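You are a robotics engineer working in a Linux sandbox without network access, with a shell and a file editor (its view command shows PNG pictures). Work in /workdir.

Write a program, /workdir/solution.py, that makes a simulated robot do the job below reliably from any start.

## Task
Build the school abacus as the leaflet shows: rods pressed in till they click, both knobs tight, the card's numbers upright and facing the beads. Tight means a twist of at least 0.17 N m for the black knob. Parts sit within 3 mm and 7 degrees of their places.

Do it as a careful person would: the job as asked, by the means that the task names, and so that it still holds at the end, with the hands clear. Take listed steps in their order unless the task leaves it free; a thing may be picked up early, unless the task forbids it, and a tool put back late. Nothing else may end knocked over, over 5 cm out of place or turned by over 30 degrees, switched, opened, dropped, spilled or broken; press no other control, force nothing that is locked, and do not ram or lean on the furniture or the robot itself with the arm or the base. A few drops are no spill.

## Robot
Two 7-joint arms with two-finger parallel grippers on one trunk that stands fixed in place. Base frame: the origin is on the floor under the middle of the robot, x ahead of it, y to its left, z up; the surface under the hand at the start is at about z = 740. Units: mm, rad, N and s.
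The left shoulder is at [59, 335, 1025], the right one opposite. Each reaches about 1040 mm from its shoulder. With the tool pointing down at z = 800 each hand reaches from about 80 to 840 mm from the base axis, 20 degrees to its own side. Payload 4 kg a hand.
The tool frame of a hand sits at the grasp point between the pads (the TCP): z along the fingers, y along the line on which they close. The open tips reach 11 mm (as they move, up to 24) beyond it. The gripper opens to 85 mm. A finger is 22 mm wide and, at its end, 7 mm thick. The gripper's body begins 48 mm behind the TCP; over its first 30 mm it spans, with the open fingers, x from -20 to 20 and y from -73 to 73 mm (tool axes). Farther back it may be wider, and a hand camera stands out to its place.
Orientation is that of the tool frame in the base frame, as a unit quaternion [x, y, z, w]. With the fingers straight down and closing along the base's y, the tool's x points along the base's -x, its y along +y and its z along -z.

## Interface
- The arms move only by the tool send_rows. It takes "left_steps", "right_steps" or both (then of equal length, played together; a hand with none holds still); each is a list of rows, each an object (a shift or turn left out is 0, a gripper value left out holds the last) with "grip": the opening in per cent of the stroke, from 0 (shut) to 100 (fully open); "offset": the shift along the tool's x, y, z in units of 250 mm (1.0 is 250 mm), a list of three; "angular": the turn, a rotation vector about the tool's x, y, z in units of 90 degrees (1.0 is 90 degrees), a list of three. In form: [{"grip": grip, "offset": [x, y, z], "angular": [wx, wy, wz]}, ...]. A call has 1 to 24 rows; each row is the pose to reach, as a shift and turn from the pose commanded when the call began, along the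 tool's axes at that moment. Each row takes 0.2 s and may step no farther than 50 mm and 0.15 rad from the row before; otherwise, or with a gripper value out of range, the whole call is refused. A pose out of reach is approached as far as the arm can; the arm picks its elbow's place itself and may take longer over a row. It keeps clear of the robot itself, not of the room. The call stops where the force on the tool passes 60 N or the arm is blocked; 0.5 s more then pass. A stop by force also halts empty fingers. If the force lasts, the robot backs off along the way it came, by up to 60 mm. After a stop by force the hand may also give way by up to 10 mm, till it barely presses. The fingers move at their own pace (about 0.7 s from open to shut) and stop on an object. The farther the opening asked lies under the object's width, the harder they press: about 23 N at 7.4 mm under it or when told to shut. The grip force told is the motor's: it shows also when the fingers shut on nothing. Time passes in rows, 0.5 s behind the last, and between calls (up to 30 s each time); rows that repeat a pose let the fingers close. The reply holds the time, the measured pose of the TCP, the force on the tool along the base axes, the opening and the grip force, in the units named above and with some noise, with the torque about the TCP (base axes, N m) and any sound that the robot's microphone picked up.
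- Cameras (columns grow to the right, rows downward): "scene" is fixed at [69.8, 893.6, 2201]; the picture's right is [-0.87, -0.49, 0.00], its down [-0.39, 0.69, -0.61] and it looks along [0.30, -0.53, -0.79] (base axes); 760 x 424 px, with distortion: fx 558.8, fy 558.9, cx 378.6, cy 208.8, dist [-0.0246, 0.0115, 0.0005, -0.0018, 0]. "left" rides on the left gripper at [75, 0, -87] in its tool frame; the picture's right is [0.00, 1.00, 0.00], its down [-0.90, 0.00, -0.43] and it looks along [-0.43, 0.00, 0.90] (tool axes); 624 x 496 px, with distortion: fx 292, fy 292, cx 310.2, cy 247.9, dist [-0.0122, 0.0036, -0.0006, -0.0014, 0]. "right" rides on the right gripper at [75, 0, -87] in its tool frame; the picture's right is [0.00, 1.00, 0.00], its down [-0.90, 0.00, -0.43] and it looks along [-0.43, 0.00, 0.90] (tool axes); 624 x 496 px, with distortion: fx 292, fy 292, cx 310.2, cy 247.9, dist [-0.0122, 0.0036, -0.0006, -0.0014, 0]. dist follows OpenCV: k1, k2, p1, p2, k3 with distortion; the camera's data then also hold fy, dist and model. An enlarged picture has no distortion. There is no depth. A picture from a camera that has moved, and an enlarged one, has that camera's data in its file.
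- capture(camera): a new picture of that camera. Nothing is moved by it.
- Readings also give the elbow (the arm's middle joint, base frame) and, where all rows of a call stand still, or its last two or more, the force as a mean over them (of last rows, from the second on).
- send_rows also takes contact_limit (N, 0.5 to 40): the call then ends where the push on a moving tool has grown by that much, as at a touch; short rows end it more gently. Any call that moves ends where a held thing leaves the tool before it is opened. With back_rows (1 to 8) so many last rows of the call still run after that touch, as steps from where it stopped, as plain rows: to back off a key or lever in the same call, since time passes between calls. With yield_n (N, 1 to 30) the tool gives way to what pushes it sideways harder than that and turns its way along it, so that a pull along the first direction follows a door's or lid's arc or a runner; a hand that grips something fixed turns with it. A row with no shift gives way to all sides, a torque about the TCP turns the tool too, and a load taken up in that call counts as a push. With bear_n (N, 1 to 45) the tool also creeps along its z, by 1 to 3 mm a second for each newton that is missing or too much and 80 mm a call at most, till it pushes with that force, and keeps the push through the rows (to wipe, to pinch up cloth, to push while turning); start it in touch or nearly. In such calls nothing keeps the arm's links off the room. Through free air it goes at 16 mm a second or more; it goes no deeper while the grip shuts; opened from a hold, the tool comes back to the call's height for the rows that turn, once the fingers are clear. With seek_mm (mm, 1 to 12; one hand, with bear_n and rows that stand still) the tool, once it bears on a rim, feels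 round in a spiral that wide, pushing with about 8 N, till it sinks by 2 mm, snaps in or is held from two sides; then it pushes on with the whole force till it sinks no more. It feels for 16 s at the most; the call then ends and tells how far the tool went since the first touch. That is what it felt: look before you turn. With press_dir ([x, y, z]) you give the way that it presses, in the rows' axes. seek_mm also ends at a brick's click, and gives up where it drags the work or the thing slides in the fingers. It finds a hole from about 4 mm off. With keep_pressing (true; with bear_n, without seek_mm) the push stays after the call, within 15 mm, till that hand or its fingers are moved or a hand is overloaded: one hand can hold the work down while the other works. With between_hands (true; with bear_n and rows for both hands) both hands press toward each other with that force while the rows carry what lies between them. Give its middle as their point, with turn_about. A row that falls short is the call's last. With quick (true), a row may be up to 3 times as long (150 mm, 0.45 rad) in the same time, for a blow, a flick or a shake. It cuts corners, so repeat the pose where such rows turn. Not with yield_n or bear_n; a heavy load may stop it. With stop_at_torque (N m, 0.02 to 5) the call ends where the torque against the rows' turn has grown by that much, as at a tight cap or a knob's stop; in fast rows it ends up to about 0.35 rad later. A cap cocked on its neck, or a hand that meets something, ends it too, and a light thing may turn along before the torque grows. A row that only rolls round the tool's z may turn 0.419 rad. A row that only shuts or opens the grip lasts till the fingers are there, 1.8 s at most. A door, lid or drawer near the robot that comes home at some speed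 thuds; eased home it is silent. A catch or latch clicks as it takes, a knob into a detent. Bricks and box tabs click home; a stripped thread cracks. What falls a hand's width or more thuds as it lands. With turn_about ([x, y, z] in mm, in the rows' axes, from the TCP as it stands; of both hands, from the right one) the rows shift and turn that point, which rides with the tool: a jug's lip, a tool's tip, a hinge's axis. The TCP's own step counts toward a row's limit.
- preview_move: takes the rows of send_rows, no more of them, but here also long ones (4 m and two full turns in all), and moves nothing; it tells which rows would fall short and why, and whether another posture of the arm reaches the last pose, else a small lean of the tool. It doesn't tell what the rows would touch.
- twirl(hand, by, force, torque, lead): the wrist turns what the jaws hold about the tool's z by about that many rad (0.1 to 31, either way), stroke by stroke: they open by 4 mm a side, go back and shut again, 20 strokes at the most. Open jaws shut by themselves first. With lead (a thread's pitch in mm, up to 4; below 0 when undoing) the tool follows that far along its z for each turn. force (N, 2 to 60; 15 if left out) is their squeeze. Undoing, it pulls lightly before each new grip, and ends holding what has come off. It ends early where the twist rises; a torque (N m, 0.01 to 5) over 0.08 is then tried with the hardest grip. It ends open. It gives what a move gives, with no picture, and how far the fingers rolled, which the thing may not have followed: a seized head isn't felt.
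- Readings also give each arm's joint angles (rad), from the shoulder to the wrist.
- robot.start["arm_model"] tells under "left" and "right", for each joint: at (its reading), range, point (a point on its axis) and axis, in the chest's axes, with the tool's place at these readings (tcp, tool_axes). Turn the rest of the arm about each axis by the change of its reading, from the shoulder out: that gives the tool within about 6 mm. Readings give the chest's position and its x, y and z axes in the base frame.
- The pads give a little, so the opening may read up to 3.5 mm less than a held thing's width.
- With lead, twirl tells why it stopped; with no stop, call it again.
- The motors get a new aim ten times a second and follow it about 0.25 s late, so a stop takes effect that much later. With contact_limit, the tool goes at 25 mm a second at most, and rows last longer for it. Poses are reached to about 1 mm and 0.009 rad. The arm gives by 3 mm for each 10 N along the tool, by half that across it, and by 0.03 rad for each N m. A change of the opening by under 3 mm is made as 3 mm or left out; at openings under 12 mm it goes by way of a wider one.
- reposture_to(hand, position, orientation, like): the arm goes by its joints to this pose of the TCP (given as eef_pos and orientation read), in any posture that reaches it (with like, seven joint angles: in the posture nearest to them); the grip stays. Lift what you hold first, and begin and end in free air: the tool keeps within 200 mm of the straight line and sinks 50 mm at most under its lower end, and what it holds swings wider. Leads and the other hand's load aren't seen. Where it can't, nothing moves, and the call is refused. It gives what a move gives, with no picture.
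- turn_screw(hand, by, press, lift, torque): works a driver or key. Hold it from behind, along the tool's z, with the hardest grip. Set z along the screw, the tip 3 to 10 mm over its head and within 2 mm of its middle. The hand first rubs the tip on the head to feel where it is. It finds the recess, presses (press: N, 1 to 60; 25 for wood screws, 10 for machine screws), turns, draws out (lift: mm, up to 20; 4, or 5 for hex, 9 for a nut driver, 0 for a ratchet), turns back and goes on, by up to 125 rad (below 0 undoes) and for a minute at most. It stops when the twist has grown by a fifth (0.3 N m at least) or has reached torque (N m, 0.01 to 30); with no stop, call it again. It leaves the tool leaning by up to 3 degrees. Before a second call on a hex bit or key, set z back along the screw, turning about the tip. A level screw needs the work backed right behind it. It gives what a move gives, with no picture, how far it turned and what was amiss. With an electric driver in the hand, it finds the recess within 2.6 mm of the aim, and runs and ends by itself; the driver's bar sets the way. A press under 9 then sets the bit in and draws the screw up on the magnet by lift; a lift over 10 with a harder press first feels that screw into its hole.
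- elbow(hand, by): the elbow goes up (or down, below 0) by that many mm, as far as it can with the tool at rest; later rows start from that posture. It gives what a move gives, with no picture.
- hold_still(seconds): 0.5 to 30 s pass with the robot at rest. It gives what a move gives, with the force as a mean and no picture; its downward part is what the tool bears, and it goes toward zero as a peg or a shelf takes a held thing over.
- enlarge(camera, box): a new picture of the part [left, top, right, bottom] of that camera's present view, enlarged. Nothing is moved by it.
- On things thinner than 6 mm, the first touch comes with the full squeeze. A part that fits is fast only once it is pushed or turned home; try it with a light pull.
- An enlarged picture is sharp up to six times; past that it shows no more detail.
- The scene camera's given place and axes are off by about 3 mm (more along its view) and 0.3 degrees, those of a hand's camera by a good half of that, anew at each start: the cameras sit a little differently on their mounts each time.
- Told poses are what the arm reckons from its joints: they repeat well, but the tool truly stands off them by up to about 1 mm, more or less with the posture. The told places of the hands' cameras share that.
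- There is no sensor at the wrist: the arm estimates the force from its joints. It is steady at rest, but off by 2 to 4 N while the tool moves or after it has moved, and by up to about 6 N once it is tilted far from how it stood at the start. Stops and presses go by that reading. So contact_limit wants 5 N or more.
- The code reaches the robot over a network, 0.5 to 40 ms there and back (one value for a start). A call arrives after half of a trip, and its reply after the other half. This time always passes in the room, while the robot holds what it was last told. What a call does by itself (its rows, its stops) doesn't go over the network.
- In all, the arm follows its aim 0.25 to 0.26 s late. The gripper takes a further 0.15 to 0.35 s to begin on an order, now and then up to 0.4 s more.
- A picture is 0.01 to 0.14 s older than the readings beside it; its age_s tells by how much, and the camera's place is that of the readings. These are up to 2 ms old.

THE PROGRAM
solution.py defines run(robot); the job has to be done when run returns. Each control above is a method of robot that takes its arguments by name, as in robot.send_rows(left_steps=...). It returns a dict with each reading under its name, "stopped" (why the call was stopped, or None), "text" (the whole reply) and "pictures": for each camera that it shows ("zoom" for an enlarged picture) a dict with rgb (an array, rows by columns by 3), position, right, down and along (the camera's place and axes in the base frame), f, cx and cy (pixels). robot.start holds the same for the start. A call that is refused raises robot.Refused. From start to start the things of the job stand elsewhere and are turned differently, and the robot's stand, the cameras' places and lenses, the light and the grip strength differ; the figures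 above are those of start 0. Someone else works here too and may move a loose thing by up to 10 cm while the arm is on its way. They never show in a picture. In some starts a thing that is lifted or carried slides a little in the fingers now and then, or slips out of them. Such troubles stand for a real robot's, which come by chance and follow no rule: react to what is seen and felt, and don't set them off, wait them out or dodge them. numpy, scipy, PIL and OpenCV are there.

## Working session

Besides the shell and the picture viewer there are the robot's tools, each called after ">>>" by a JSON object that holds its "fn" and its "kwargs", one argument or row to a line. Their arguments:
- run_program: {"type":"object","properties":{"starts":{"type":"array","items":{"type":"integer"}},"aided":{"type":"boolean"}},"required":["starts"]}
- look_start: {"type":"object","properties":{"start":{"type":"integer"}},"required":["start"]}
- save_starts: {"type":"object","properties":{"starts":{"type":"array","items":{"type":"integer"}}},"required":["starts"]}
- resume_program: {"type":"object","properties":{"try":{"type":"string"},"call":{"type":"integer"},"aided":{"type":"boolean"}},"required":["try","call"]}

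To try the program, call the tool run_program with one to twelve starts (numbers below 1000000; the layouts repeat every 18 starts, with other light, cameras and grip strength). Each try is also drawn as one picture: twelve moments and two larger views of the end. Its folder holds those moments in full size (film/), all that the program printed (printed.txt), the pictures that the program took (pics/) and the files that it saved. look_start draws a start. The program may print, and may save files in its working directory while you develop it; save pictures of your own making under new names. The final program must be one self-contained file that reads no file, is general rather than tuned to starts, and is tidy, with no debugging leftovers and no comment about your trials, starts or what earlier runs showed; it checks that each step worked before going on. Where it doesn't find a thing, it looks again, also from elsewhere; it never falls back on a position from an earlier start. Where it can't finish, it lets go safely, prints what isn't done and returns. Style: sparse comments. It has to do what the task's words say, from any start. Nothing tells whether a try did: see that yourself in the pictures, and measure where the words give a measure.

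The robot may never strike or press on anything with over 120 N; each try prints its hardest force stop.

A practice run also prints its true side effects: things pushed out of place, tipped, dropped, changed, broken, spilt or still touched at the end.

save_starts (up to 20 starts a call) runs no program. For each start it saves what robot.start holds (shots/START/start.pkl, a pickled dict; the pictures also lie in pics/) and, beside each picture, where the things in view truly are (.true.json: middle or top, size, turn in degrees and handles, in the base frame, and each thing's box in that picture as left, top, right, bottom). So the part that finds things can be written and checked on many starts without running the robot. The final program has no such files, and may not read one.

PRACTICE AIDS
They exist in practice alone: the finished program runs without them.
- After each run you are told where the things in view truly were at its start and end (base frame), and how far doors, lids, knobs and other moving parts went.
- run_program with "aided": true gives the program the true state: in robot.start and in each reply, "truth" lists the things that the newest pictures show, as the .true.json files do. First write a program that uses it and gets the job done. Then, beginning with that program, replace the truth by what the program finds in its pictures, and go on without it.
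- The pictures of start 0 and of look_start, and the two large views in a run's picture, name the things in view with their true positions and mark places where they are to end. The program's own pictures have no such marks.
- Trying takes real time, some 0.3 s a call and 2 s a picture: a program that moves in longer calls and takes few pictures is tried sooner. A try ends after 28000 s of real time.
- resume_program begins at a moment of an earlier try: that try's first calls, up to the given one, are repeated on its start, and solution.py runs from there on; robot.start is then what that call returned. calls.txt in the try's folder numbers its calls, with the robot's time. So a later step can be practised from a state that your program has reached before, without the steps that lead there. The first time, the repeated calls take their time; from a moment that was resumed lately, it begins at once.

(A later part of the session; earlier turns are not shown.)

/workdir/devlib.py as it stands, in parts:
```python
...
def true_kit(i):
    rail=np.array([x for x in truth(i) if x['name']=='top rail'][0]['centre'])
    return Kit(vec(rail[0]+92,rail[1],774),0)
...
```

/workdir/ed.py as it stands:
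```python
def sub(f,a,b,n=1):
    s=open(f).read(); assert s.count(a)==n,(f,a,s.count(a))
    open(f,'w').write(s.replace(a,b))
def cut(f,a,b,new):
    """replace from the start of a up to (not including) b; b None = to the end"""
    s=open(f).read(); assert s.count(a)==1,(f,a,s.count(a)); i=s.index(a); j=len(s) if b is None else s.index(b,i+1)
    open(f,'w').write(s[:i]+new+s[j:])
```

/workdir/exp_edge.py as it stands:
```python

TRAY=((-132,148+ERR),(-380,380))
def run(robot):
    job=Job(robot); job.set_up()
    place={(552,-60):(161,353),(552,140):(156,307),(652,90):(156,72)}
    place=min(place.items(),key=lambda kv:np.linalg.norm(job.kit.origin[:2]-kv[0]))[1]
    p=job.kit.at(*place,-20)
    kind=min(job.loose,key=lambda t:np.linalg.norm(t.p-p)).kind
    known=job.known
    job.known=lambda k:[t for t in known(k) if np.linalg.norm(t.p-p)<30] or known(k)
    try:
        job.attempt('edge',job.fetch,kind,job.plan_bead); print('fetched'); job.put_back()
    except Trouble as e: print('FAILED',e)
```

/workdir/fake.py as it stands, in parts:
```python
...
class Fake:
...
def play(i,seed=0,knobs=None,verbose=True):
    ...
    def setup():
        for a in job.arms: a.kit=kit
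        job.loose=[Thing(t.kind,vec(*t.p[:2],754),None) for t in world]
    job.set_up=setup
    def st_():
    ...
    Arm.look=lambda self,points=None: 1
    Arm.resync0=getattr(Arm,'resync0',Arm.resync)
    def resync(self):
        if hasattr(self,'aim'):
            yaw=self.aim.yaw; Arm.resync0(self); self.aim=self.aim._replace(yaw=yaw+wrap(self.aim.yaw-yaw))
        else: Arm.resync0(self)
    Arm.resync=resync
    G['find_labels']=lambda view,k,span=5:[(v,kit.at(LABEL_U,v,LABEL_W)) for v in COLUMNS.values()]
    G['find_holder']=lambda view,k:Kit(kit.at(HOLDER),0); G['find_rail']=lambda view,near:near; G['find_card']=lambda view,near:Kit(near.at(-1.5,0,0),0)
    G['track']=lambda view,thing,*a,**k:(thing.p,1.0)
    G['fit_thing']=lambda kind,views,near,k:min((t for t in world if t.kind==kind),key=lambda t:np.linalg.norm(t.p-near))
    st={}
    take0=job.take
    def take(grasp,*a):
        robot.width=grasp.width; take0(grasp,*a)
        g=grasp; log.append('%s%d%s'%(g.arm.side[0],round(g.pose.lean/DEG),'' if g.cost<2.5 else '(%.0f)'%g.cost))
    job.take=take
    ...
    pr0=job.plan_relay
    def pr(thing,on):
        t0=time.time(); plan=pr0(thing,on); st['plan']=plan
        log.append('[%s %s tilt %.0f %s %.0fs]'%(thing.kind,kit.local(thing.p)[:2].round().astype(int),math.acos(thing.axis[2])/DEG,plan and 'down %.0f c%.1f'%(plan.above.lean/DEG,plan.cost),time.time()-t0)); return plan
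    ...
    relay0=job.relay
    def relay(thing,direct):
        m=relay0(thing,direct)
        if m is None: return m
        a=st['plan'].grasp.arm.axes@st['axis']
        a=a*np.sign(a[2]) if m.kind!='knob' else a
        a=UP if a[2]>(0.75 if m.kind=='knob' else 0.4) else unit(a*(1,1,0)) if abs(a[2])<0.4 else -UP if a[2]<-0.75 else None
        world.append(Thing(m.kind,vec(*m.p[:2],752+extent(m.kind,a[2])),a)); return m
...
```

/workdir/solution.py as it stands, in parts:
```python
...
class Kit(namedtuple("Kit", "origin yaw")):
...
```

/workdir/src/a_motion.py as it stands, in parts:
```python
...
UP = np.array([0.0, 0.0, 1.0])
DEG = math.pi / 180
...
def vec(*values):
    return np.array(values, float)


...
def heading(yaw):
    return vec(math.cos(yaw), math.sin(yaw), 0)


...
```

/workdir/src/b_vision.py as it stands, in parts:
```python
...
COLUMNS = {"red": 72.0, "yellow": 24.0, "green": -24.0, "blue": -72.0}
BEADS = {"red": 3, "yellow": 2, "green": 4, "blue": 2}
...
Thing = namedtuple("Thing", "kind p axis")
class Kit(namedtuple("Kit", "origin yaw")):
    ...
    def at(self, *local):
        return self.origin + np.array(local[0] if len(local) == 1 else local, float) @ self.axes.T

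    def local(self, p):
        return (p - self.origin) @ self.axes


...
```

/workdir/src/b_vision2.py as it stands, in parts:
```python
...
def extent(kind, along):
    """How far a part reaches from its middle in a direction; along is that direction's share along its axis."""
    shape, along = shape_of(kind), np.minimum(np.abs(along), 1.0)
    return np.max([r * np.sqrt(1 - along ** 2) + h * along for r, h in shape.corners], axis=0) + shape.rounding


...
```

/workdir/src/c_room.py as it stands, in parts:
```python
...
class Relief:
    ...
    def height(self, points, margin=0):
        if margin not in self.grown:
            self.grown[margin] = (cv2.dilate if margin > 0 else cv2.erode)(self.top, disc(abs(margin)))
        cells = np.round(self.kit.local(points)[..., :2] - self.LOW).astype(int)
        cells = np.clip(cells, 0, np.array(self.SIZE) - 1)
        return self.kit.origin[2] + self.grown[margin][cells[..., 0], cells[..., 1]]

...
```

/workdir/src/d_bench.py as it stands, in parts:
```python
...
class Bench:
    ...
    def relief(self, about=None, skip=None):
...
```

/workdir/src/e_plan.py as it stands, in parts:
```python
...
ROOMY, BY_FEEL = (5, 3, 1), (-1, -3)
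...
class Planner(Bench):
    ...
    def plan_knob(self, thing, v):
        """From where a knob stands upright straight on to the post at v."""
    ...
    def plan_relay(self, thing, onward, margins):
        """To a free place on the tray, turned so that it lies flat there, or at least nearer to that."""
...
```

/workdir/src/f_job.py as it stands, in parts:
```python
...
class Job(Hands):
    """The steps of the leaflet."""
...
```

>>> {"fn": "run_program", "kwargs": {
  "starts": [90,95,104]
}}

```text
start 90: the program ran to its end; ended at 94 s after 60 calls; force stops 0; side effects: none; picture: runs/041_start90/film.png
truly, at the start (base frame, mm): red bead middle [553.0, 244.0, 759.0], turned -9.0 degrees; red bead middle [713.0, 293.0, 751.0], turned 56.0 degrees; red bead middle [411.0, 65.0, 753.0], turned -75.0 degrees; yellow bead middle [488.0, 336.0, 747.0], turned 134.0 degrees; yellow bead middle [656.0, 266.0, 759.0], turned 162.0 degrees; green bead middle [731.0, 212.0, 747.0], turned 38.0 degrees; green bead middle [401.0, 220.0, 747.0], turned 69.0 degrees; green bead middle [476.0, 234.0, 759.0], turned 78.0 degrees; green bead middle [648.0, 48.0, 759.0], turned 95.0 degrees; blue bead middle [398.0, 305.0, 747.0], turned -116.0 degrees; blue bead middle [631.0, 127.0, 759.0], turned 88.0 degrees; top rail middle [460.0, -60.0, 765.0], turned -90.0 degrees; number card middle [643.0, -330.0, 814.0], turned -90.0 degrees; steel rod middle [467.0, -261.0, 798.0], turned -90.0 degrees; steel rod middle [467.0, -307.0, 798.0], turned -90.0 degrees; steel rod middle [467.0, -354.0, 798.0], turned -90.0 degrees
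truly, at the end (base frame, mm): red bead middle [553.0, 244.0, 759.0], turned -9.0 degrees; red bead middle [642.0, -84.0, 759.0], turned 83.0 degrees; red bead middle [411.0, 65.0, 753.0], turned -75.0 degrees; yellow bead middle [656.0, 266.0, 759.0], turned 162.0 degrees; green bead middle [731.0, 212.0, 747.0], turned 38.0 degrees; green bead middle [401.0, 220.0, 747.0], turned 69.0 degrees; green bead middle [476.0, 234.0, 759.0], turned 78.0 degrees; green bead middle [648.0, 48.0, 759.0], turned 95.0 degrees; blue bead middle [398.0, 305.0, 747.0], turned -116.0 degrees; blue bead middle [631.0, 127.0, 759.0], turned 88.0 degrees; top rail middle [460.0, -60.0, 765.0], turned -90.0 degrees; number card middle [643.0, -330.0, 814.0], turned -90.0 degrees; steel rod middle [467.0, -261.0, 798.0], turned -90.0 degrees; steel rod middle [467.0, -307.0, 798.0], turned -90.0 degrees; steel rod middle [467.0, -354.0, 798.0], turned -90.0 degrees; steel rod middle [467.0, -401.0, 798.0], turned -90.0 degrees
fetched
real 89 sim 93.8 calls 60

start 95: the program ran to its end; ended at 127 s after 79 calls; force stops 0; side effects: none; picture: runs/041_start95/film.png
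truly, at the start (base frame, mm): red bead middle [657.0, 223.0, 759.0], turned -155.0 degrees; red bead middle [709.0, 447.0, 753.0], turned -83.0 degrees; red bead middle [472.0, 327.0, 759.0], turned -169.0 degrees; yellow bead middle [566.0, 535.0, 753.0], turned 178.0 degrees; yellow bead middle [544.0, 320.0, 759.0], turned -5.0 degrees; green bead middle [698.0, 530.0, 752.0], turned -120.0 degrees; green bead middle [639.0, 502.0, 759.0], turned 107.0 degrees; green bead middle [398.0, 313.0, 747.0], turned 99.0 degrees; green bead middle [639.0, 351.0, 759.0], turned -26.0 degrees; blue bead middle [388.0, 202.0, 747.0], turned -61.0 degrees; blue bead middle [514.0, 532.0, 752.0], turned 107.0 degrees; top rail middle [460.0, 140.0, 765.0], turned -90.0 degrees; number card middle [643.0, -130.0, 814.0], turned -90.0 degrees; steel rod middle [466.0, -61.0, 798.0], turned -90.0 degrees; steel rod middle [466.0, -107.0, 798.0], turned -90.0 degrees; steel rod middle [466.0, -154.0, 798.0], turned -90.0 degrees
truly, at the end (base frame, mm): red bead middle [657.0, 223.0, 759.0], turned -155.0 degrees; red bead middle [651.0, 149.0, 759.0], turned -162.0 degrees; red bead middle [472.0, 327.0, 759.0], turned -169.0 degrees; yellow bead middle [566.0, 535.0, 753.0], turned 178.0 degrees; yellow bead middle [544.0, 320.0, 759.0], turned -5.0 degrees; green bead middle [698.0, 530.0, 752.0], turned -120.0 degrees; green bead middle [639.0, 502.0, 759.0], turned 107.0 degrees; green bead middle [398.0, 313.0, 747.0], turned 99.0 degrees; green bead middle [639.0, 351.0, 759.0], turned -26.0 degrees; blue bead middle [388.0, 202.0, 747.0], turned -61.0 degrees; blue bead middle [514.0, 532.0, 752.0], turned 107.0 degrees; top rail middle [460.0, 140.0, 765.0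], turned -90.0 degrees; number card middle [643.0, -130.0, 814.0], turned -90.0 degrees; steel rod middle [466.0, -61.0, 798.0], turned -90.0 degrees; steel rod middle [466.0, -107.0, 798.0], turned -90.0 degrees; steel rod middle [466.0, -154.0, 798.0], turned -90.0 degrees
edge: the grip missed
fetched
real 115 sim 126.9 calls 79

start 104: the program ran to its end; ended at 108 s after 72 calls; force stops 0; side effects: none; picture: runs/041_start104/film.png
truly, at the start (base frame, mm): red bead middle [741.0, 300.0, 759.0], turned -54.0 degrees; red bead middle [839.0, 382.0, 747.0], turned 44.0 degrees; red bead middle [535.0, 367.0, 759.0], turned 88.0 degrees; yellow bead middle [504.0, 92.0, 753.0], turned 101.0 degrees; yellow bead middle [641.0, 450.0, 759.0], turned -92.0 degrees; green bead middle [772.0, 404.0, 759.0], turned -93.0 degrees; green bead middle [808.0, 162.0, 753.0], turned -76.0 degrees; green bead middle [733.0, 227.0, 759.0], turned -53.0 degrees; green bead middle [814.0, 216.0, 747.0], turned 151.0 degrees; blue bead middle [777.0, 105.0, 759.0], turned -118.0 degrees; blue bead middle [560.0, 469.0, 759.0], turned 108.0 degrees; top rail middle [560.0, 90.0, 765.0], turned -90.0 degrees; number card middle [743.0, -180.0, 814.0], turned -90.0 degrees; steel rod middle [567.0, -111.0, 798.0], turned -90.0 degrees; steel rod middle [567.0, -157.0, 798.0], turned -90.0 degrees; steel rod middle [567.0, -204.0, 798.0], turned -90.0 degrees
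truly, at the end (base frame, mm): red bead middle [741.0, 300.0, 759.0], turned -54.0 degrees; red bead middle [839.0, 382.0, 747.0], turned 44.0 degrees; red bead middle [535.0, 367.0, 759.0], turned 88.0 degrees; yellow bead middle [504.0, 92.0, 753.0], turned 101.0 degrees; yellow bead middle [641.0, 450.0, 759.0], turned -92.0 degrees; green bead middle [772.0, 404.0, 759.0], turned -93.0 degrees; green bead middle [750.0, 35.0, 759.0], turned -143.0 degrees; green bead middle [733.0, 227.0, 759.0], turned -53.0 degrees; green bead middle [742.0, 150.0, 759.0], turned 143.0 degrees; blue bead middle [777.0, 105.0, 759.0], turned -118.0 degrees; blue bead middle [560.0, 469.0, 759.0], turned 108.0 degrees; top rail middle [560.0, 90.0, 765.0], turned -90.0 degrees; number card middle [743.0, -180.0, 814.0], turned -90.0 degrees; steel rod middle [567.0, -111.0, 798.0], turned -90.0 degrees; steel rod middle [567.0, -157.0, 798.0], turned -90.0 degrees; steel rod middle [567.0, -204.0, 798.0], turned -90.0 degrees
fetched
real 110 sim 107.9 calls 72
```

```bash
cd /workdir && for s in 90 95 104; do echo == $s; awk '/attempt edge/{f=1} f' runs/041_start$s/trace.txt | grep -v "joints allow" | cut -c1-180; done; (cat src/*.py; echo "ERR=-3.5"; cat exp_edge.py trace.py) > solution.py
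```

```text
== 90
  28    40  attempt edge . red .
  28    40   inspect l red(162.3 349.5 -20.1)
  33    48    fit_thing pic31 -> red(160.5 353.1 -23.3) t29/33 
  33    48   inspect l yellow(106.0 328.0 -20.0)
  37    52    fit_thing pic35 -> yellow(103.3 326.6 -15.0) t0/0 
  37    52   plan_relay = P[c7.2 G[l c5.3 (160.3 353.2 -5.2) y-3 l20 hold[-6.   0.  17.1] gap34] above (83.8 -21.7 25.5) y15 l40 sink 20]
  39    56   track pic39 -> . 0.42 d=[ 0.  -0.4  0. ]
  39    56   take G[l c5.3 (160.3 353.2 -5.2) y-3 l20 hold[-6.   0.  17.1] gap34] . 25
  41    59    grip = 0 -> 28.3 at (160.0 352.7 -4.7) F[-0.2  0.9  0.7]
  42    60   carry (83.8 -21.7 25.5) y15 l40
  44    66   lower = (83.9 -21.7 5.4) z779.3 (asked 779.4) F[0.8 1.  0.1] gap26.9
  45    68   grip = 42 -> 42.4 at (83.9 -21.7 5.3) F[0.8 1.  0. ]
  46    69   inspect r red(90.1 -20.1 -11.5)
  51    79    fit_thing pic49 -> red(89.4 -25.2 -15.0) t0/0 
  53    83   track pic53 -> . 0.56 d=[-0.3 -0.6  0. ]
  53    83   take G[r c0.1 (89.4 -25.2 2.3) y-30 l0 hold[ 0.   0.  17.3] gap38] . 25
  55    86    grip = 0 -> 25.6 at (89.2 -25.2 3.1) F[0.3 0.2 1.2]
  56    87  put_back
  56    87   carry (89.4 -25.2 17.2) y-30 l0 0.00
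  58    91   lower = (90.0 -24.9 3.2) z777.1 (asked 776.2) F[0.  0.8 0.7] gap25.6
  59    93   grip = 38 -> 37.6 at (90.1 -24.7 2.1) F[0.9 0.3 0. ]
== 95
  29    48  attempt edge . red .
  29    48   inspect l red(154.3 305.8 -20.2)
  34    56    fit_thing pic32 -> red(155.7 307.3 -20.7) t53/-6 
  34    56   plan_relay = None
  34    56   plan_relay = P[c15.2 G[l c12.8 (155.7 307.3 2.3) y-162 l0 hold[ 0.  0. 23.] gap34] above (96.6 -2.8 29.6) y-105 l-35 sink 20]
  36    62   track pic36 -> . 0.45 d=[-0.7 -0.3  0. ]
  36    62   take G[l c12.8 (155.7 307.3 2.3) y-162 l0 hold[ 0.  0. 23.] gap34] . 25
  38    65    grip = 0 -> 0.0 at (158.9 307.6 12.8) F[-1.1 -1.4  8. ]
  39    67    grip = 34 -> 34.0 at (159.0 307.8 12.3) F[-2.  -2.3 -4.7]
  40    68    XX take Missed('the grip missed')
  40    68   put_back
  40    68   survey -160 200
  43    74   survey 60 200
  45    75   survey 60 -200
  48    82   survey -160 -200
  50    84   survey_table = red(-80.2 186.8 -20.2) yellow(-6.2 178.5 -20.2) yellow(14.6 394.4 -20.2) green(88.5 362.1 -20.2) green(87.9 210.1 -20.2) green(-154.3 173.1 -20.2) blue(
  50    84   inspect l red(158.3 305.8 -20.2)
  55    93    fit_thing pic53 -> red(159.7 307.3 -22.1) t33/-0 
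  55    93   plan_relay = P[c6.2 G[l c4.2 (159.5 307.3 -4.0) y-0 l20 hold[-6.   0.  17.1] gap34] above (97.6 18.9 22.3) y-75 l50 sink 20]
  57    97   track pic57 -> . 0.50 d=[0.5 0.2 0. ]
  57    97   take G[l c4.2 (159.5 307.3 -4.0) y-0 l20 hold[-6.   0.  17.1] gap34] . 25
  59   100    grip = 0 -> 27.8 at (159.9 306.5 -4.4) F[-2.  -1.1 -4.5]
  60   101   carry (97.6 18.9 22.3) y-75 l50
  62   107   lower = (97.4 18.9 2.0) z776.1 (asked 776.4) F[-1.  -3.4  0.2] gap27.8
  63   109   grip = 42 -> 42.9 at (97.3 18.8 1.9) F[-1.1 -3.2  0.2]
  64   110   inspect l red(99.8 9.9 -13.6)
  68   114    fit_thing pic66 -> red(99.1 10.1 -15.0) t0/0 
  70   116   orient = left [551.35 138.83 774.13] -0.21
  72   118   track pic72 -> . 0.55 d=[-0.  -0.3  0. ]
  72   118   take G[l c0.1 (99.1 9.8 2.3) y-120 l0 hold[ 0.   0.  17.3] gap38] . 25
  74   121    grip = 0 -> 27.8 at (99.3 10.1 2.0) F[-3.2 -3.6 -3.1]
  75   122  put_back
  75   122   carry (99.1 9.8 17.3) y-120 l0 0.00
  77   125   lower = (99.3 9.9 2.4) z776.5 (asked 776.4) F[-0.9 -1.  -3.3] gap27.8
  78   126   grip = 38 -> 38.1 at (99.0 9.9 2.3) F[-1.  -1.8 -3. ]
== 104
  28    43  attempt edge . green .
  28    43   inspect l green(156.1 72.1 -19.6)
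  33    54    fit_thing pic31 -> green(156.5 72.0 -20.8) t51/2 
  33    54   inspect l green(162.0 126.0 -20.0)
  37    57    fit_thing pic35 -> green(162.7 125.2 -27.0) t0/0 
  37    57   plan_relay = None
  37    57   plan_relay = P[c5.2 G[l c3.9 (162.5 125.2 -6.0) y0 l20 hold[-7.   0.  19.8] gap36] above (93.3 59.1 28.2) y-15 l10 sink 20]
  39    60   track pic39 -> . 0.48 d=[-0.3 -0.2  0. ]
  39    60   take G[l c3.9 (162.5 125.2 -6.0) y0 l20 hold[-7.   0.  19.8] gap36] . 25
  41    63    grip = 0 -> 25.7 at (161.8 125.1 -5.9) F[-0.4  0.9 -0.6]
  42    64   carry (93.3 59.1 28.2) y-15 l10
  44    69   lower = (93.4 59.0 7.9) z782.4 (asked 782.8) F[-0.2  0.1 -2.5] gap25.7
  45    70   grip = 42 -> 41.9 at (93.3 59.0 7.9) F[-0.3 -0.1 -2.4]
  46    71   inspect l green(156.5 72.0 -20.8) t51/2
  50    74    fit_thing pic48 -> green(156.6 72.2 -21.8) t50/2 
  50    74   plan_relay = None
  50    74   plan_relay = P[c14.7 G[l c12.2 (156.4 72.2 -3.6) y2 l20 hold[-6.   0.  17.1] gap34] above (97.6 -51.1 24.6) y-75 l50 sink 20]
  52    77   track pic52 -> . 0.53 d=[-0.  -0.6  0. ]
  52    77   take G[l c12.2 (156.4 72.2 -3.6) y2 l20 hold[-6.   0.  17.1] gap34] . 25
  54    80    grip = 0 -> 25.7 at (155.8 72.3 -4.1) F[ 0.1 -0.3 -1.2]
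  55    81   carry (97.6 -51.1 24.6) y-75 l50
  57    88   lower = (98.0 -50.7 4.4) z778.9 (asked 779.1) F[ 1.7  0.6 -1. ] gap25.7
  58    89   grip = 42 -> 41.9 at (98.0 -50.7 4.4) F[ 1.6  0.6 -1. ]
  59    90   inspect l green(86.0 136.0 -20.0)
  63    95    fit_thing pic61 -> green(81.3 137.0 -15.0) t0/0 
  65    98   track pic65 -> . 0.57 d=[-0.3  0.1  0. ]
  65    98   take G[l c1.0 (81.3 137.0 2.3) y-15 l0 hold[ 0.   0.  17.3] gap38] . 25
  67   102    grip = 0 -> 27.7 at (80.9 137.2 2.8) F[-0.1 -0.5 -0.5]
  68   103  put_back
  68   103   carry (81.3 137.0 17.2) y-15 l0 0.00
  70   106   lower = (81.5 136.9 2.8) z777.3 (asked 776.7) F[-0.5  0.  -0.3] gap27.7
  71   107   grip = 38 -> 38.3 at (81.4 137.0 1.8) F[-0.2  0.  -1.8]
```

>>> {"fn": "run_program", "kwargs": {
  "starts": [108,113,122]
}}

```text
start 108: the program ran to its end; ended at 92 s after 60 calls; force stops 0; side effects: none; picture: runs/042_start108/film.png
truly, at the start (base frame, mm): red bead middle [553.0, 244.0, 759.0], turned -9.0 degrees; red bead middle [713.0, 293.0, 751.0], turned 56.0 degrees; red bead middle [411.0, 65.0, 753.0], turned -75.0 degrees; yellow bead middle [488.0, 336.0, 747.0], turned 134.0 degrees; yellow bead middle [656.0, 266.0, 759.0], turned 162.0 degrees; green bead middle [731.0, 212.0, 747.0], turned 38.0 degrees; green bead middle [401.0, 220.0, 747.0], turned 69.0 degrees; green bead middle [476.0, 234.0, 759.0], turned 78.0 degrees; green bead middle [648.0, 48.0, 759.0], turned 95.0 degrees; blue bead middle [398.0, 305.0, 747.0], turned -116.0 degrees; blue bead middle [631.0, 127.0, 759.0], turned 88.0 degrees; top rail middle [460.0, -60.0, 765.0], turned -90.0 degrees; number card middle [643.0, -330.0, 814.0], turned -90.0 degrees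; steel rod middle [467.0, -261.0, 798.0], turned -90.0 degrees; steel rod middle [467.0, -307.0, 798.0], turned -90.0 degrees; steel rod middle [467.0, -354.0, 798.0], turned -90.0 degrees
truly, at the end (base frame, mm): red bead middle [553.0, 244.0, 759.0], turned -9.0 degrees; red bead middle [641.0, -83.0, 759.0], turned 64.0 degrees; red bead middle [411.0, 65.0, 753.0], turned -75.0 degrees; yellow bead middle [656.0, 266.0, 759.0], turned 162.0 degrees; green bead middle [731.0, 212.0, 747.0], turned 38.0 degrees; green bead middle [401.0, 220.0, 747.0], turned 69.0 degrees; green bead middle [476.0, 234.0, 759.0], turned 78.0 degrees; green bead middle [648.0, 48.0, 759.0], turned 95.0 degrees; blue bead middle [398.0, 305.0, 747.0], turned -116.0 degrees; blue bead middle [631.0, 127.0, 759.0], turned 88.0 degrees; top rail middle [460.0, -60.0, 765.0], turned -90.0 degrees; number card middle [643.0, -330.0, 814.0], turned -90.0 degrees; steel rod middle [467.0, -261.0, 798.0], turned -90.0 degrees; steel rod middle [467.0, -307.0, 798.0], turned -90.0 degrees; steel rod middle [467.0, -354.0, 798.0], turned -90.0 degrees; steel rod middle [467.0, -401.0, 798.0], turned -90.0 degrees
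fetched
real 78 sim 91.8 calls 60

start 113: the program ran to its end; ended at 89 s after 56 calls; force stops 0; side effects: none; picture: runs/042_start113/film.png
truly, at the start (base frame, mm): red bead middle [657.0, 223.0, 759.0], turned -155.0 degrees; red bead middle [708.0, 447.0, 753.0], turned -83.0 degrees; red bead middle [472.0, 327.0, 759.0], turned -169.0 degrees; yellow bead middle [566.0, 535.0, 753.0], turned 178.0 degrees; yellow bead middle [544.0, 320.0, 759.0], turned -5.0 degrees; green bead middle [698.0, 530.0, 752.0], turned -120.0 degrees; green bead middle [639.0, 502.0, 759.0], turned 107.0 degrees; green bead middle [398.0, 313.0, 747.0], turned 99.0 degrees; green bead middle [639.0, 351.0, 759.0], turned -26.0 degrees; blue bead middle [388.0, 202.0, 747.0], turned -61.0 degrees; blue bead middle [514.0, 532.0, 752.0], turned 107.0 degrees; top rail middle [460.0, 140.0, 765.0], turned -90.0 degrees; number card middle [643.0, -130.0, 814.0], turned -90.0 degrees; steel rod middle [467.0, -61.0, 798.0], turned -90.0 degrees; steel rod middle [467.0, -107.0, 798.0], turned -90.0 degrees; steel rod middle [467.0, -154.0, 798.0], turned -90.0 degrees
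truly, at the end (base frame, mm): red bead middle [657.0, 223.0, 759.0], turned -155.0 degrees; red bead middle [652.0, 124.0, 759.0], turned -143.0 degrees; red bead middle [472.0, 327.0, 759.0], turned -169.0 degrees; yellow bead middle [566.0, 535.0, 753.0], turned 178.0 degrees; yellow bead middle [544.0, 320.0, 759.0], turned -5.0 degrees; green bead middle [698.0, 530.0, 752.0], turned -120.0 degrees; green bead middle [639.0, 502.0, 759.0], turned 107.0 degrees; green bead middle [398.0, 313.0, 747.0], turned 99.0 degrees; green bead middle [639.0, 351.0, 759.0], turned -26.0 degrees; blue bead middle [388.0, 202.0, 747.0], turned -61.0 degrees; blue bead middle [514.0, 532.0, 752.0], turned 107.0 degrees; top rail middle [460.0, 140.0, 765.0], turned -90.0 degrees; number card middle [643.0, -130.0, 814.0], turned -90.0 degrees; steel rod middle [467.0, -61.0, 798.0], turned -90.0 degrees; steel rod middle [467.0, -107.0, 798.0], turned -90.0 degrees; steel rod middle [467.0, -154.0, 798.0], turned -90.0 degrees
fetched
real 77 sim 89.3 calls 56

start 122: the program ran to its end; ended at 89 s after 59 calls; force stops 0; side effects: none; picture: runs/042_start122/film.png
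truly, at the start (base frame, mm): red bead middle [741.0, 300.0, 759.0], turned -54.0 degrees; red bead middle [839.0, 382.0, 747.0], turned 44.0 degrees; red bead middle [535.0, 367.0, 759.0], turned 88.0 degrees; yellow bead middle [504.0, 92.0, 753.0], turned 101.0 degrees; yellow bead middle [641.0, 450.0, 759.0], turned -92.0 degrees; green bead middle [772.0, 404.0, 759.0], turned -93.0 degrees; green bead middle [808.0, 162.0, 753.0], turned -76.0 degrees; green bead middle [733.0, 227.0, 759.0], turned -53.0 degrees; green bead middle [814.0, 216.0, 747.0], turned 151.0 degrees; blue bead middle [777.0, 105.0, 759.0], turned -118.0 degrees; blue bead middle [560.0, 469.0, 759.0], turned 108.0 degrees; top rail middle [560.0, 90.0, 765.0], turned -90.0 degrees; number card middle [743.0, -180.0, 814.0], turned -90.0 degrees; steel rod middle [567.0, -111.0, 798.0], turned -90.0 degrees; steel rod middle [567.0, -157.0, 798.0], turned -90.0 degrees; steel rod middle [567.0, -204.0, 798.0], turned -90.0 degrees
truly, at the end (base frame, mm): red bead middle [741.0, 300.0, 759.0], turned -54.0 degrees; red bead middle [839.0, 382.0, 747.0], turned 44.0 degrees; red bead middle [535.0, 367.0, 759.0], turned 88.0 degrees; yellow bead middle [504.0, 92.0, 753.0], turned 101.0 degrees; yellow bead middle [641.0, 450.0, 759.0], turned -92.0 degrees; green bead middle [772.0, 404.0, 759.0], turned -93.0 degrees; green bead middle [750.0, 13.0, 759.0], turned -143.0 degrees; green bead middle [733.0, 227.0, 759.0], turned -53.0 degrees; green bead middle [814.0, 216.0, 747.0], turned 151.0 degrees; blue bead middle [777.0, 105.0, 759.0], turned -118.0 degrees; blue bead middle [560.0, 469.0, 759.0], turned 108.0 degrees; top rail middle [560.0, 90.0, 765.0], turned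 -90.0 degrees; number card middle [744.0, -180.0, 814.0], turned -90.0 degrees; steel rod middle [567.0, -111.0, 798.0], turned -90.0 degrees; steel rod middle [567.0, -157.0, 798.0], turned -90.0 degrees; steel rod middle [567.0, -204.0, 798.0], turned -90.0 degrees
fetched
real 82 sim 88.8 calls 59
```

```bash
cd /workdir && cp final_v27.py solution.py && grep -E "^ +(37|38|39) " runs/041_start95/trace.txt | cut -c1-500; for s in 108 113 122; do echo == $s; awk '/attempt edge/{f=1} f' runs/042_start$s/trace.txt | grep -E "plan_relay|grip = 0|XX" | cut -c1-180; done; ls runs/041_start95/pics | tr '\n' ' '
```

```text
  37    64      ! send_rows left joints allow a turn about the tool's z of: [0.349, -6.283]
  38    65      ! send_rows left joints allow a turn about the tool's z of: [0.349, -6.283]
  38    65    grip = 0 -> 0.0 at (158.9 307.6 12.8) F[-1.1 -1.4  8. ]
  39    67      ! send_rows left joints allow a turn about the tool's z of: [0.175, -6.283]
  39    67    grip = 34 -> 34.0 at (159.0 307.8 12.3) F[-2.  -2.3 -4.7]
== 108
  37    51   plan_relay = P[c4.2 G[l c1.6 (154.9 352.4 -6.3) y2 l20 hold[-0.   0.  17.1] gap36] above (79.4 -22.8 23.8) y15 l40 sink 20]
  41    59    grip = 0 -> 28.8 at (154.6 352.8 -6.9) F[ 0.6 -0.7 -0.1]
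  55    86    grip = 0 -> 27.6 at (89.6 -23.9 2.0) F[0.6 0.7 1.5]
== 113
  34    58   plan_relay = P[c4.9 G[l c2.1 (156.1 306.8 -1.5) y-6 l20 hold[-6.3  0.  18. ] gap38] above (97.5 -10.6 26.2) y-75 l50 sink 20]
  38    64    grip = 0 -> 25.7 at (156.4 306.1 -1.4) F[ 0.6 -1.4  1.4]
  51    83    grip = 0 -> 25.7 at (99.9 -16.3 2.2) F[ 1.5 -1.2 -0.3]
== 122
  37    53   plan_relay = P[c4.7 G[l c1.6 (153.7 72.3 -3.3) y2 l20 hold[-3.   0.  17.1] gap36] above (97.1 -69.2 23.9) y-75 l50 sink 20]
  41    61    grip = 0 -> 25.8 at (153.6 72.1 -3.7) F[-1.9 -2.3  1.1]
  54    82    grip = 0 -> 25.5 at (93.1 -74.4 4.7) F[-1.4 -0.6  1.5]
000_left.json 000_left.png 000_right.json 000_right.png 000_scene.json 000_scene.png 001_left.json 001_left.png 007_zoom.json 007_zoom.png 009_zoom.json 009_zoom.png 011_zoom.json 011_zoom.png 014_zoom.json 014_zoom.png 018_zoom.json 018_zoom.png 020_zoom.json 020_zoom.png 022_zoom.json 022_zoom.png 025_zoom.json 025_zoom.png 027_left.json 027_left.png 030_left.json 030_left.png 034_right.json 034_right.png 036_right.json 036_right.png 040_zoom.json 040_zoom.png 042_zoom.json 042_zoom.png 045_zoom.json 045_zoom.png 054_left.json 054_left.png 056_left.json 056_left.png 060_right.json 060_right.png 063_right.json 063_right.png 067_zoom.json 067_zoom.png 069_zoom.json 069_zoom.png 072_zoom.json 072_zoom.png 083_zoom.json 083_zoom.png 085_zoom.json 085_zoom.png 087_zoom.json 087_zoom.png 089_zoom.json 089_zoom.png 
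```

```bash
cd /workdir && cat > t_drop.py <<'EOF'
from fake import *
seed=int(sys.argv[1]); rng=np.random.default_rng(seed); t0=time.time(); n=dict(d=0,r=0,F=0,N=0)
while time.time()-t0<520:
    i=int(rng.integers(18)); job=Job(Fake(i)); kit=job.kit=true_kit(i); job.rods=set(COLUMNS); job.spare_rods=()
    knob=rng.random()<0.3; order=list(COLUMNS); c=4 if knob else int(rng.integers(4))
    for col in order[:c]: job.stacks[col]=BEADS[col]
    job.rail_on=knob; kind='knob' if knob else order[c]
    edge=rng.random()<0.35; R=job.relief()
    for _ in range(200):
        u,v=rng.uniform(-170,175),(rng.uniform(-400,150) if knob else rng.uniform(-200,400))
        p=kit.at(u,v,0); h=R.height(p); ax=heading(rng.uniform(0,6.3)) if edge else UP
        if h>779: continue
        if edge:
            side=np.cross(ax,UP); pts=p+np.array([a*side+b*ax for a in (-12,0,12) for b in (-(8 if knob else 6),0,(8 if knob else 6))])
            ok=R.height(pts).max()<=h
        else: ok=R.height(p,13)<=h and R.height(p,-3)>=h
        if ok: break
    th=Thing(kind,vec(p[0],p[1],h+extent(kind,ax[2])),ax); job.loose=[th]
    direct=(lambda t:job.plan_knob(t,118.)) if knob else job.plan_bead
    tag='d' if not edge and direct(th) else 'r' if job.plan_relay(th,direct,ROOMY) else 'F' if job.plan_relay(th,direct,BY_FEEL) else 'N'
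    n[tag]+=1
    if tag in 'FN': print(tag,i,kit.origin[:2],kind,kit.local(th.p).round(),'edge %.0f'%(math.atan2(ax[1],ax[0])/DEG) if edge else 'flat',flush=True)
print(n)
EOF
(python3 t_drop.py 1 > tmp/d1.txt 2>&1 &); python3 t_drop.py 2 > tmp/d2.txt 2>&1; sleep 15; cat tmp/d1.txt tmp/d2.txt | sort
```

```text
F 0 [552. -60.] blue [-120.    5.   -8.] edge -134
F 1 [602. -60.] red [-15.  93.  14.] edge -136
F 10 [552.  90.] red [-2. 49.  7.] flat
F 12 [602.  90.] green [16. -9.  7.] flat
F 13 [552. -10.] knob [  71. -183.  -13.] flat
F 13 [552. -10.] yellow [ 146. -173.   -8.] edge -44
F 16 [652. -60.] knob [ 75.  90. -13.] flat
F 16 [652. -60.] red [18. 17.  7.] flat
F 17 [502. -10.] yellow [ 132. -167.  -15.] flat
F 2 [502.  90.] blue [22. 99. 14.] edge 153
F 2 [502.  90.] green [ 3. -5.  7.] flat
F 3 [602. -10.] yellow [-6.  4.  7.] flat
F 4 [602.  90.] knob [  74. -163.  -13.] flat
F 7 [602.  90.] blue [  66. -185.  -15.] flat
F 7 [602.  90.] blue [ 129. -163.   -8.] edge -140
F 8 [552. -60.] yellow [  63. -163.  -15.] flat
F 9 [552. -60.] knob [  56. -163.  -13.] flat
N 1 [602. -60.] blue [ 144. -182.  -15.] flat
N 1 [602. -60.] knob [ 129. -333.  -10.] edge 79
N 11 [602.  40.] blue [ 141. -191.  -15.] flat
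N 11 [602.  40.] green [ 124. -181.   -8.] edge -158
N 13 [552. -10.] yellow [ 119. -166.  -15.] flat
N 14 [652.  90.] knob [ 138. -340.  -13.] flat
N 14 [652.  90.] red [ 129. -170.  -15.] flat
N 14 [652.  90.] red [ 145. -197.  -15.] flat
N 14 [652.  90.] yellow [ 118. -192.  -15.] flat
N 15 [652.  90.] knob [ 119. -251.  -13.] flat
N 16 [652. -60.] knob [ 125. -371.  -13.] flat
N 4 [602.  90.] knob [ 128. -247.  -13.] flat
N 4 [602.  90.] knob [ 134. -285.  -10.] edge -168
N 4 [602.  90.] knob [ 143. -205.  -13.] flat
N 6 [602. 140.] knob [ 135. -293.  -10.] edge 72
N 7 [602.  90.] blue [ 22. -73.  14.] edge -136
N 7 [602.  90.] knob [ 129. -260.  -13.] flat
N 7 [602.  90.] knob [ 130. -365.  -10.] edge 94
N 7 [602.  90.] knob [ 146. -313.  -10.] edge -94
N 7 [602.  90.] red [ 121. -186.  -15.] flat
N 8 [552. -60.] blue [ 130. -199.  -15.] flat
N 8 [552. -60.] yellow [ 119. -192.  -15.] flat
N 9 [552. -60.] knob [ 130. -291.  -13.] flat
{'d': 257, 'r': 204, 'F': 9, 'N': 12}
{'d': 259, 'r': 212, 'F': 8, 'N': 11}
```

```bash
cd /workdir && python3 - <<'EOF'
from ed import *
sub('fake.py',"G['find_card']=lambda view,near:Kit(near.at(-1.5,0,0),0)","G['find_card']=lambda view,near:(near.at(-1.5,0,0),0.0)")
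sub('fake.py',"def pr(thing,on):\n        t0=time.time(); plan=pr0(thing,on)","def pr(thing,on,m):\n        t0=time.time(); plan=pr0(thing,on,m)")
sub('fake.py',"def relay(thing,direct):\n        m=relay0(thing,direct)","def relay(thing,direct,*a):\n        m=relay0(thing,direct,*a)")
sub('fake.py',"        for a in job.arms: a.kit=kit\n","        for a in job.arms: a.kit=kit\n        job.tray_yaw=0.0\n")
EOF
cat src/*.py > final_v28.py && cp final_v28.py solution.py && mkdir -p old/v28 && cp src/*.py old/v28/ && diff final_v27.py final_v28.py; awk 'length>120' solution.py | wc -l; md5sum solution.py
(timeout 540 python3 fake.py "range(0,9)" > tmp/f0.txt 2>&1 &); timeout 540 python3 fake.py "range(9,18)" > tmp/f1.txt 2>&1; sleep 20; cat tmp/f0.txt tmp/f1.txt | cut -c1-330
```

```text
777c777
<             self.grown[margin] = cv2.dilate(self.top, disc(margin))
---
>             self.grown[margin] = (cv2.dilate if margin > 0 else cv2.erode)(self.top, disc(abs(margin)))
810c810
<         self.kit = None
---
>         self.kit = self.tray_yaw = None
819a820
>         kit = self.kit if self.tray_yaw is None else Kit(self.kit.origin, self.tray_yaw)
834c835
<                 u, v, w = self.kit.local(thing.p)
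---
>                 u, v, w = kit.local(thing.p)
836c837
<         return Relief(self.kit, blocks, discs, 175 if about is None else max(175, self.kit.local(about)[0] + 20))
---
>         return Relief(kit, blocks, discs, 175 if about is None else max(175, kit.local(about)[0] + 20))
1099a1101,1102
> # Room kept beside the fingers. Edges are known only to a few millimetres, so the last resort is to feel the way.
> ROOMY, BY_FEEL = (5, 3, 1), (-1, -3)
1120c1123
<     def grasp(self, arm, thing, relief, lean, yaws, centred=False):
---
>     def grasp(self, arm, thing, relief, lean, yaws, centred=False, margins=ROOMY):
1130,1131c1133,1134
<             for across, margin in product([0] if centred else [0, -3, 3, -6, 6], (5, 3, 1)):
<                 cost, gap = effort + abs(across) / 4 + (5 - margin) ** 2 / 6, width + 5 + margin
---
>             for across, margin in product([0] if centred else [0, -3, 3, -6, 6], margins):
>                 cost, gap = effort + abs(across) / 4 + (5 - margin) ** 2 / 6, width + 5 + max(margin, 1)
1137c1140
<                     if cost < best.cost and tip - hold[2] > 0.3 and abs(hold[0]) < 7.5:
---
>                     if cost < best.cost and tip - hold[2] > (2.4 if margin > 0 else 0.3) and abs(hold[0]) < 7.5:
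1171c1174
<     def plan_relay(self, thing, onward):
---
>     def plan_relay(self, thing, onward, margins):
1178c1181
<             grasp = self.grasp(arm, thing, relief, lean, yaws)
---
>             grasp = self.grasp(arm, thing, relief, lean, yaws, margins=margins)
1488c1491
<             thing = self.relay(thing, direct) or self.clear_away(neighbours)
---
>             thing = self.relay(thing, direct) or self.make_room(thing, neighbours, direct)
1491,1492c1494,1497
<     def clear_away(self, things):
<         if not any(thing and self.relay(thing, lambda after: True) for thing in things):
---
>     def make_room(self, thing, neighbours, onward):
>         """Clear a neighbour away, or else take the thing out of its narrow place by feel."""
>         if not (any(other and self.relay(other, lambda after: True) for other in neighbours)
>                 or self.relay(thing, onward, BY_FEEL)):
1495c1500
<     def relay(self, thing, onward):
---
>     def relay(self, thing, onward, margins=ROOMY):
1497c1502
<         plan = self.plan_relay(thing, onward)
---
>         plan = self.plan_relay(thing, onward, margins)
1528a1534
>         self.tray_yaw = (self.left.kit.yaw + self.right.kit.yaw) / 2
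0
c81aa7c10c08e5e48cd3fcb7ede786af  solution.py
0 [552. -60.] sim 668 cpu 34 calls 345 r0 r0 r0 r0 l0 [red [-141  125] tilt 51 down 0 c4.2 2s] r40(3) r0 [red [161 353] tilt 34 down 50 c4.2 1s] l20 l0 l0 l0 l0 l0 l0 l0 l0 l0 l0 [knob [-165 -425] tilt 180 down -35 c11.8 1s] r50 [knob [-100 -100] tilt 90 down -35 c3.2 1s] r50 r0 [knob [  49 -260] tilt 180 down -35 c11.5 1s] r50 
1 [602. -60.] sim 556 cpu 24 calls 285 r0 r0 r0 r0 l0 l0 l20 l0 l0 l0 l0 l10 l10 l10 r10 r0 r0 [knob [  57 -343] tilt 0 down 30 c4.0 1s] r30 l0 r0(8)
2 [502.  90.] sim 556 cpu 21 calls 285 l0 l0 l0 r0 l0 l0 l0 l0 l10(7) l0 l0 l0 l0 l0 l0 l0 r0 [knob [  24 -404] tilt 0 down 0 c0.3 1s] r0 l0 r0(8)
3 [602. -10.] sim 565 cpu 28 calls 285 r10 r0 r0 r0 l0 [red [-141  173] tilt 51 down 0 c6.3 4s] r40(3) r0 l20 l0 l0 l0 l0 l0 l20 l0 l0 r0 r0 l0 r10(9)
4 [602.  90.] sim 611 cpu 30 calls 317 l10 r10 r10 r0 l0 [red [-146  143] tilt 90 down 0 c8.5 1s] l0 [red [-60 190] tilt 90 down -35 c3.2 6s] l30 l0 l20 l0 l0 l0 l0 l0 l0 l0 l0 l0 r0 [knob [  56 -287] tilt 180 down -35 c11.9 1s] l50 [knob [-100  -10] tilt 90 down -35 c4.4 1s] l50 l0 r20(9)
5 [552. 140.] sim 642 cpu 30 calls 339 UNREACH[ 509.  275. 1016.  180.    0.] l0 l0 l0 r0 l0 l0 [red [156 307] tilt 58 down 50 c10.6 1s] l20(7) l0 l0 [yellow [ 14 395] tilt 90 down 0 c8.2 1s] l0 [yellow [ 90 -20] tilt 90 down 50 c3.4 1s] l-10 l0 l0 l0 l0 [green [146 390] tilt 45 down 40 c6.2 1s] l20(3) l0 l0 [blue [-38 392] tilt
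6 [602. 140.] sim 618 cpu 30 calls 321 l10 l10 l10 r10 l0 l0 l20 l0 l10 l0 l0 l20 [green [-144  227] tilt 90 down 0 c10.9 1s] l0(4) [green [90 60] tilt 90 down -20 c3.3 2s] l50 l0 l0 [blue [-143  185] tilt 45 down 0 c3.7 1s] r50 l0 l0 l0 [knob [ -10 -338] tilt 0 down -10 c1.1 1s] r-10 l0 r30(10)
7 [602.  90.] sim 666 cpu 27 calls 345 UNREACH[503. 242. 998. 180.   0.] l10 r10 r10 r0 l0 l0 l20 l0 [yellow [ 62 393] tilt 90 down 0 c9.0 1s] l0 [yellow [90 60] tilt 90 down -20 c3.3 2s] l50 l0 l0 l0 l0 l20 l0 l10 l0 [knob [ -22 -179] tilt 180 down -35 c11.8 2s] l50 [knob [-100  -10] tilt 90 down -35 c4.4 1s] l50 r0 [knob [-120
8 [552. -60.] sim 561 cpu 23 calls 284 r0 r0 r0 r0 l0 l0 l0(3) l0 l0 l0 l0 l0 l0(3) l0 [blue [-143  350] tilt 40 down 0 c3.3 1s] r50 r0 l0 r0 r0 r0(8)
9 [552. -60.] sim 670 cpu 38 calls 346 r0 r0 r0 r0 l0 l0 [red [ -4 393] tilt 90 down 0 c9.1 1s] l30 [red [  0 180] tilt 90 down -28 c3.1 4s] r40 r0 l0 l0 l0 l0 l0(3) [green [-140  151] tilt 63 down -10 c6.0 1s] l40(4) l0 l0 l0 r0 [knob [  15 -229] tilt 180 down -35 c11.9 1s] r50 [knob [-100 -100] tilt 90 down -35 c3.2 1s] r50 r0
10 [552.  90.] sim 594 cpu 28 calls 306 UNREACH[ 504.  247. 1016.  180.   -0.] l10 r0 r0 r0 l0 l0 l0 l0 [yellow [161 -19] tilt 90 down 0 c9.2 1s] l20 [yellow [ 90 -20] tilt 90 down -20 c3.2 2s] l50 l0 l0 l0 [green [-144   56] tilt 37 down 0 c4.8 2s] r40(3) r0 l0(3) l0 l0 l0 l0 l0 r10(9)
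11 [602.  40.] sim 597 cpu 26 calls 310 r10 r10 r0 r0 l0 l0 l0 [yellow [-145  287] tilt 90 down 0 c9.1 1s] r50 [yellow [ -20 -180] tilt 90 down -28 c3.7 3s] l40 l0 l10 l0 l0 l0 l20 l0 l0 l0 r0 [knob [  52 -410] tilt 0 down 0 c0.4 1s] r0 l0 r20(9)
12 [602.  90.] sim 628 cpu 28 calls 324 r20 r10 r10 r0 l0 l0 l0 l0 l0 l0 l0 [green [-144  185] tilt 43 down 10 c4.6 4s] r50 r10 l20 l0 l0 l0 [knob [ -11 -398] tilt 180 down -35 c11.9 1s] r50 [knob [-100 -150] tilt 90 down 50 c4.2 1s] r-28 l0 [knob [  57 -377] tilt 0 down 10 c3.0 1s] r10 l0 r20(9)
13 [552. -10.] sim 607 cpu 27 calls 319 r0 r0 r0 r0 l0 l0 l0 l0 l0 l0 l0 l0(3) [green [163  16] tilt 90 down 20 c10.5 1s] l20 [green [90 20] tilt 90 down -35 c4.0 1s] l40 l0 l0 [blue [-141  102] tilt 47 down 0 c4.5 2s] r50(3) r0 l0 r0 [knob [  35 -203] tilt 0 down -10 c1.5 1s] r-10 l0 r0(8)
14 [652.  90.] sim 608 cpu 29 calls 319 UNREACH[ 499.  447. 1042.  180.    0.] r20 r20 r10 r10 l0 l0 l20 l0 [yellow [-148    2] tilt 90 down 0 c8.7 2s] l40 [yellow [-50 180] tilt 90 down -28 c3.1 1s] l40 l0 l0 l10 l20(3) [green [156  72] tilt 53 down 40 c9.8 2s] l20(6) l10 l0 l10(3) l0 r0 [knob [  36 -250] tilt 0 down -10 c1.8 1
15 [652.  90.] sim 611 cpu 25 calls 320 r20 r20 r10 r10 l0 l0 l10 l0 l20(3) l0 l0 [green [-146  207] tilt 31 down -20 c2.6 1s] l0 l0 l10 l0 l10 l0 [knob [ -63 -157] tilt 180 down 50 c12.4 2s] l-35 [knob [-100  -10] tilt 90 down 50 c4.3 1s] l-20 r0 [knob [  25 -334] tilt 0 down -10 c1.2 1s] r-10 l0 r40(12)
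16 [652. -60.] sim 590 cpu 33 calls 302 r10 r10 r0 r0 l0 l20 r30(3) l10 l10 l10 l20 l20 l10(3) r10(3) l20 r10 r0 [knob [-170 -185] tilt 180 down -35 c11.6 1s] r50 [knob [-100  -10] tilt 90 down -35 c4.3 1s] r50 l0 r10(13)
17 [502. -10.] sim 528 cpu 19 calls 271 r0 r0 r0 r0 l0 l0 l0 l0 l0 l0 l0 l0 l0 l0 l0 l0 r0 r0 r0(8)
```

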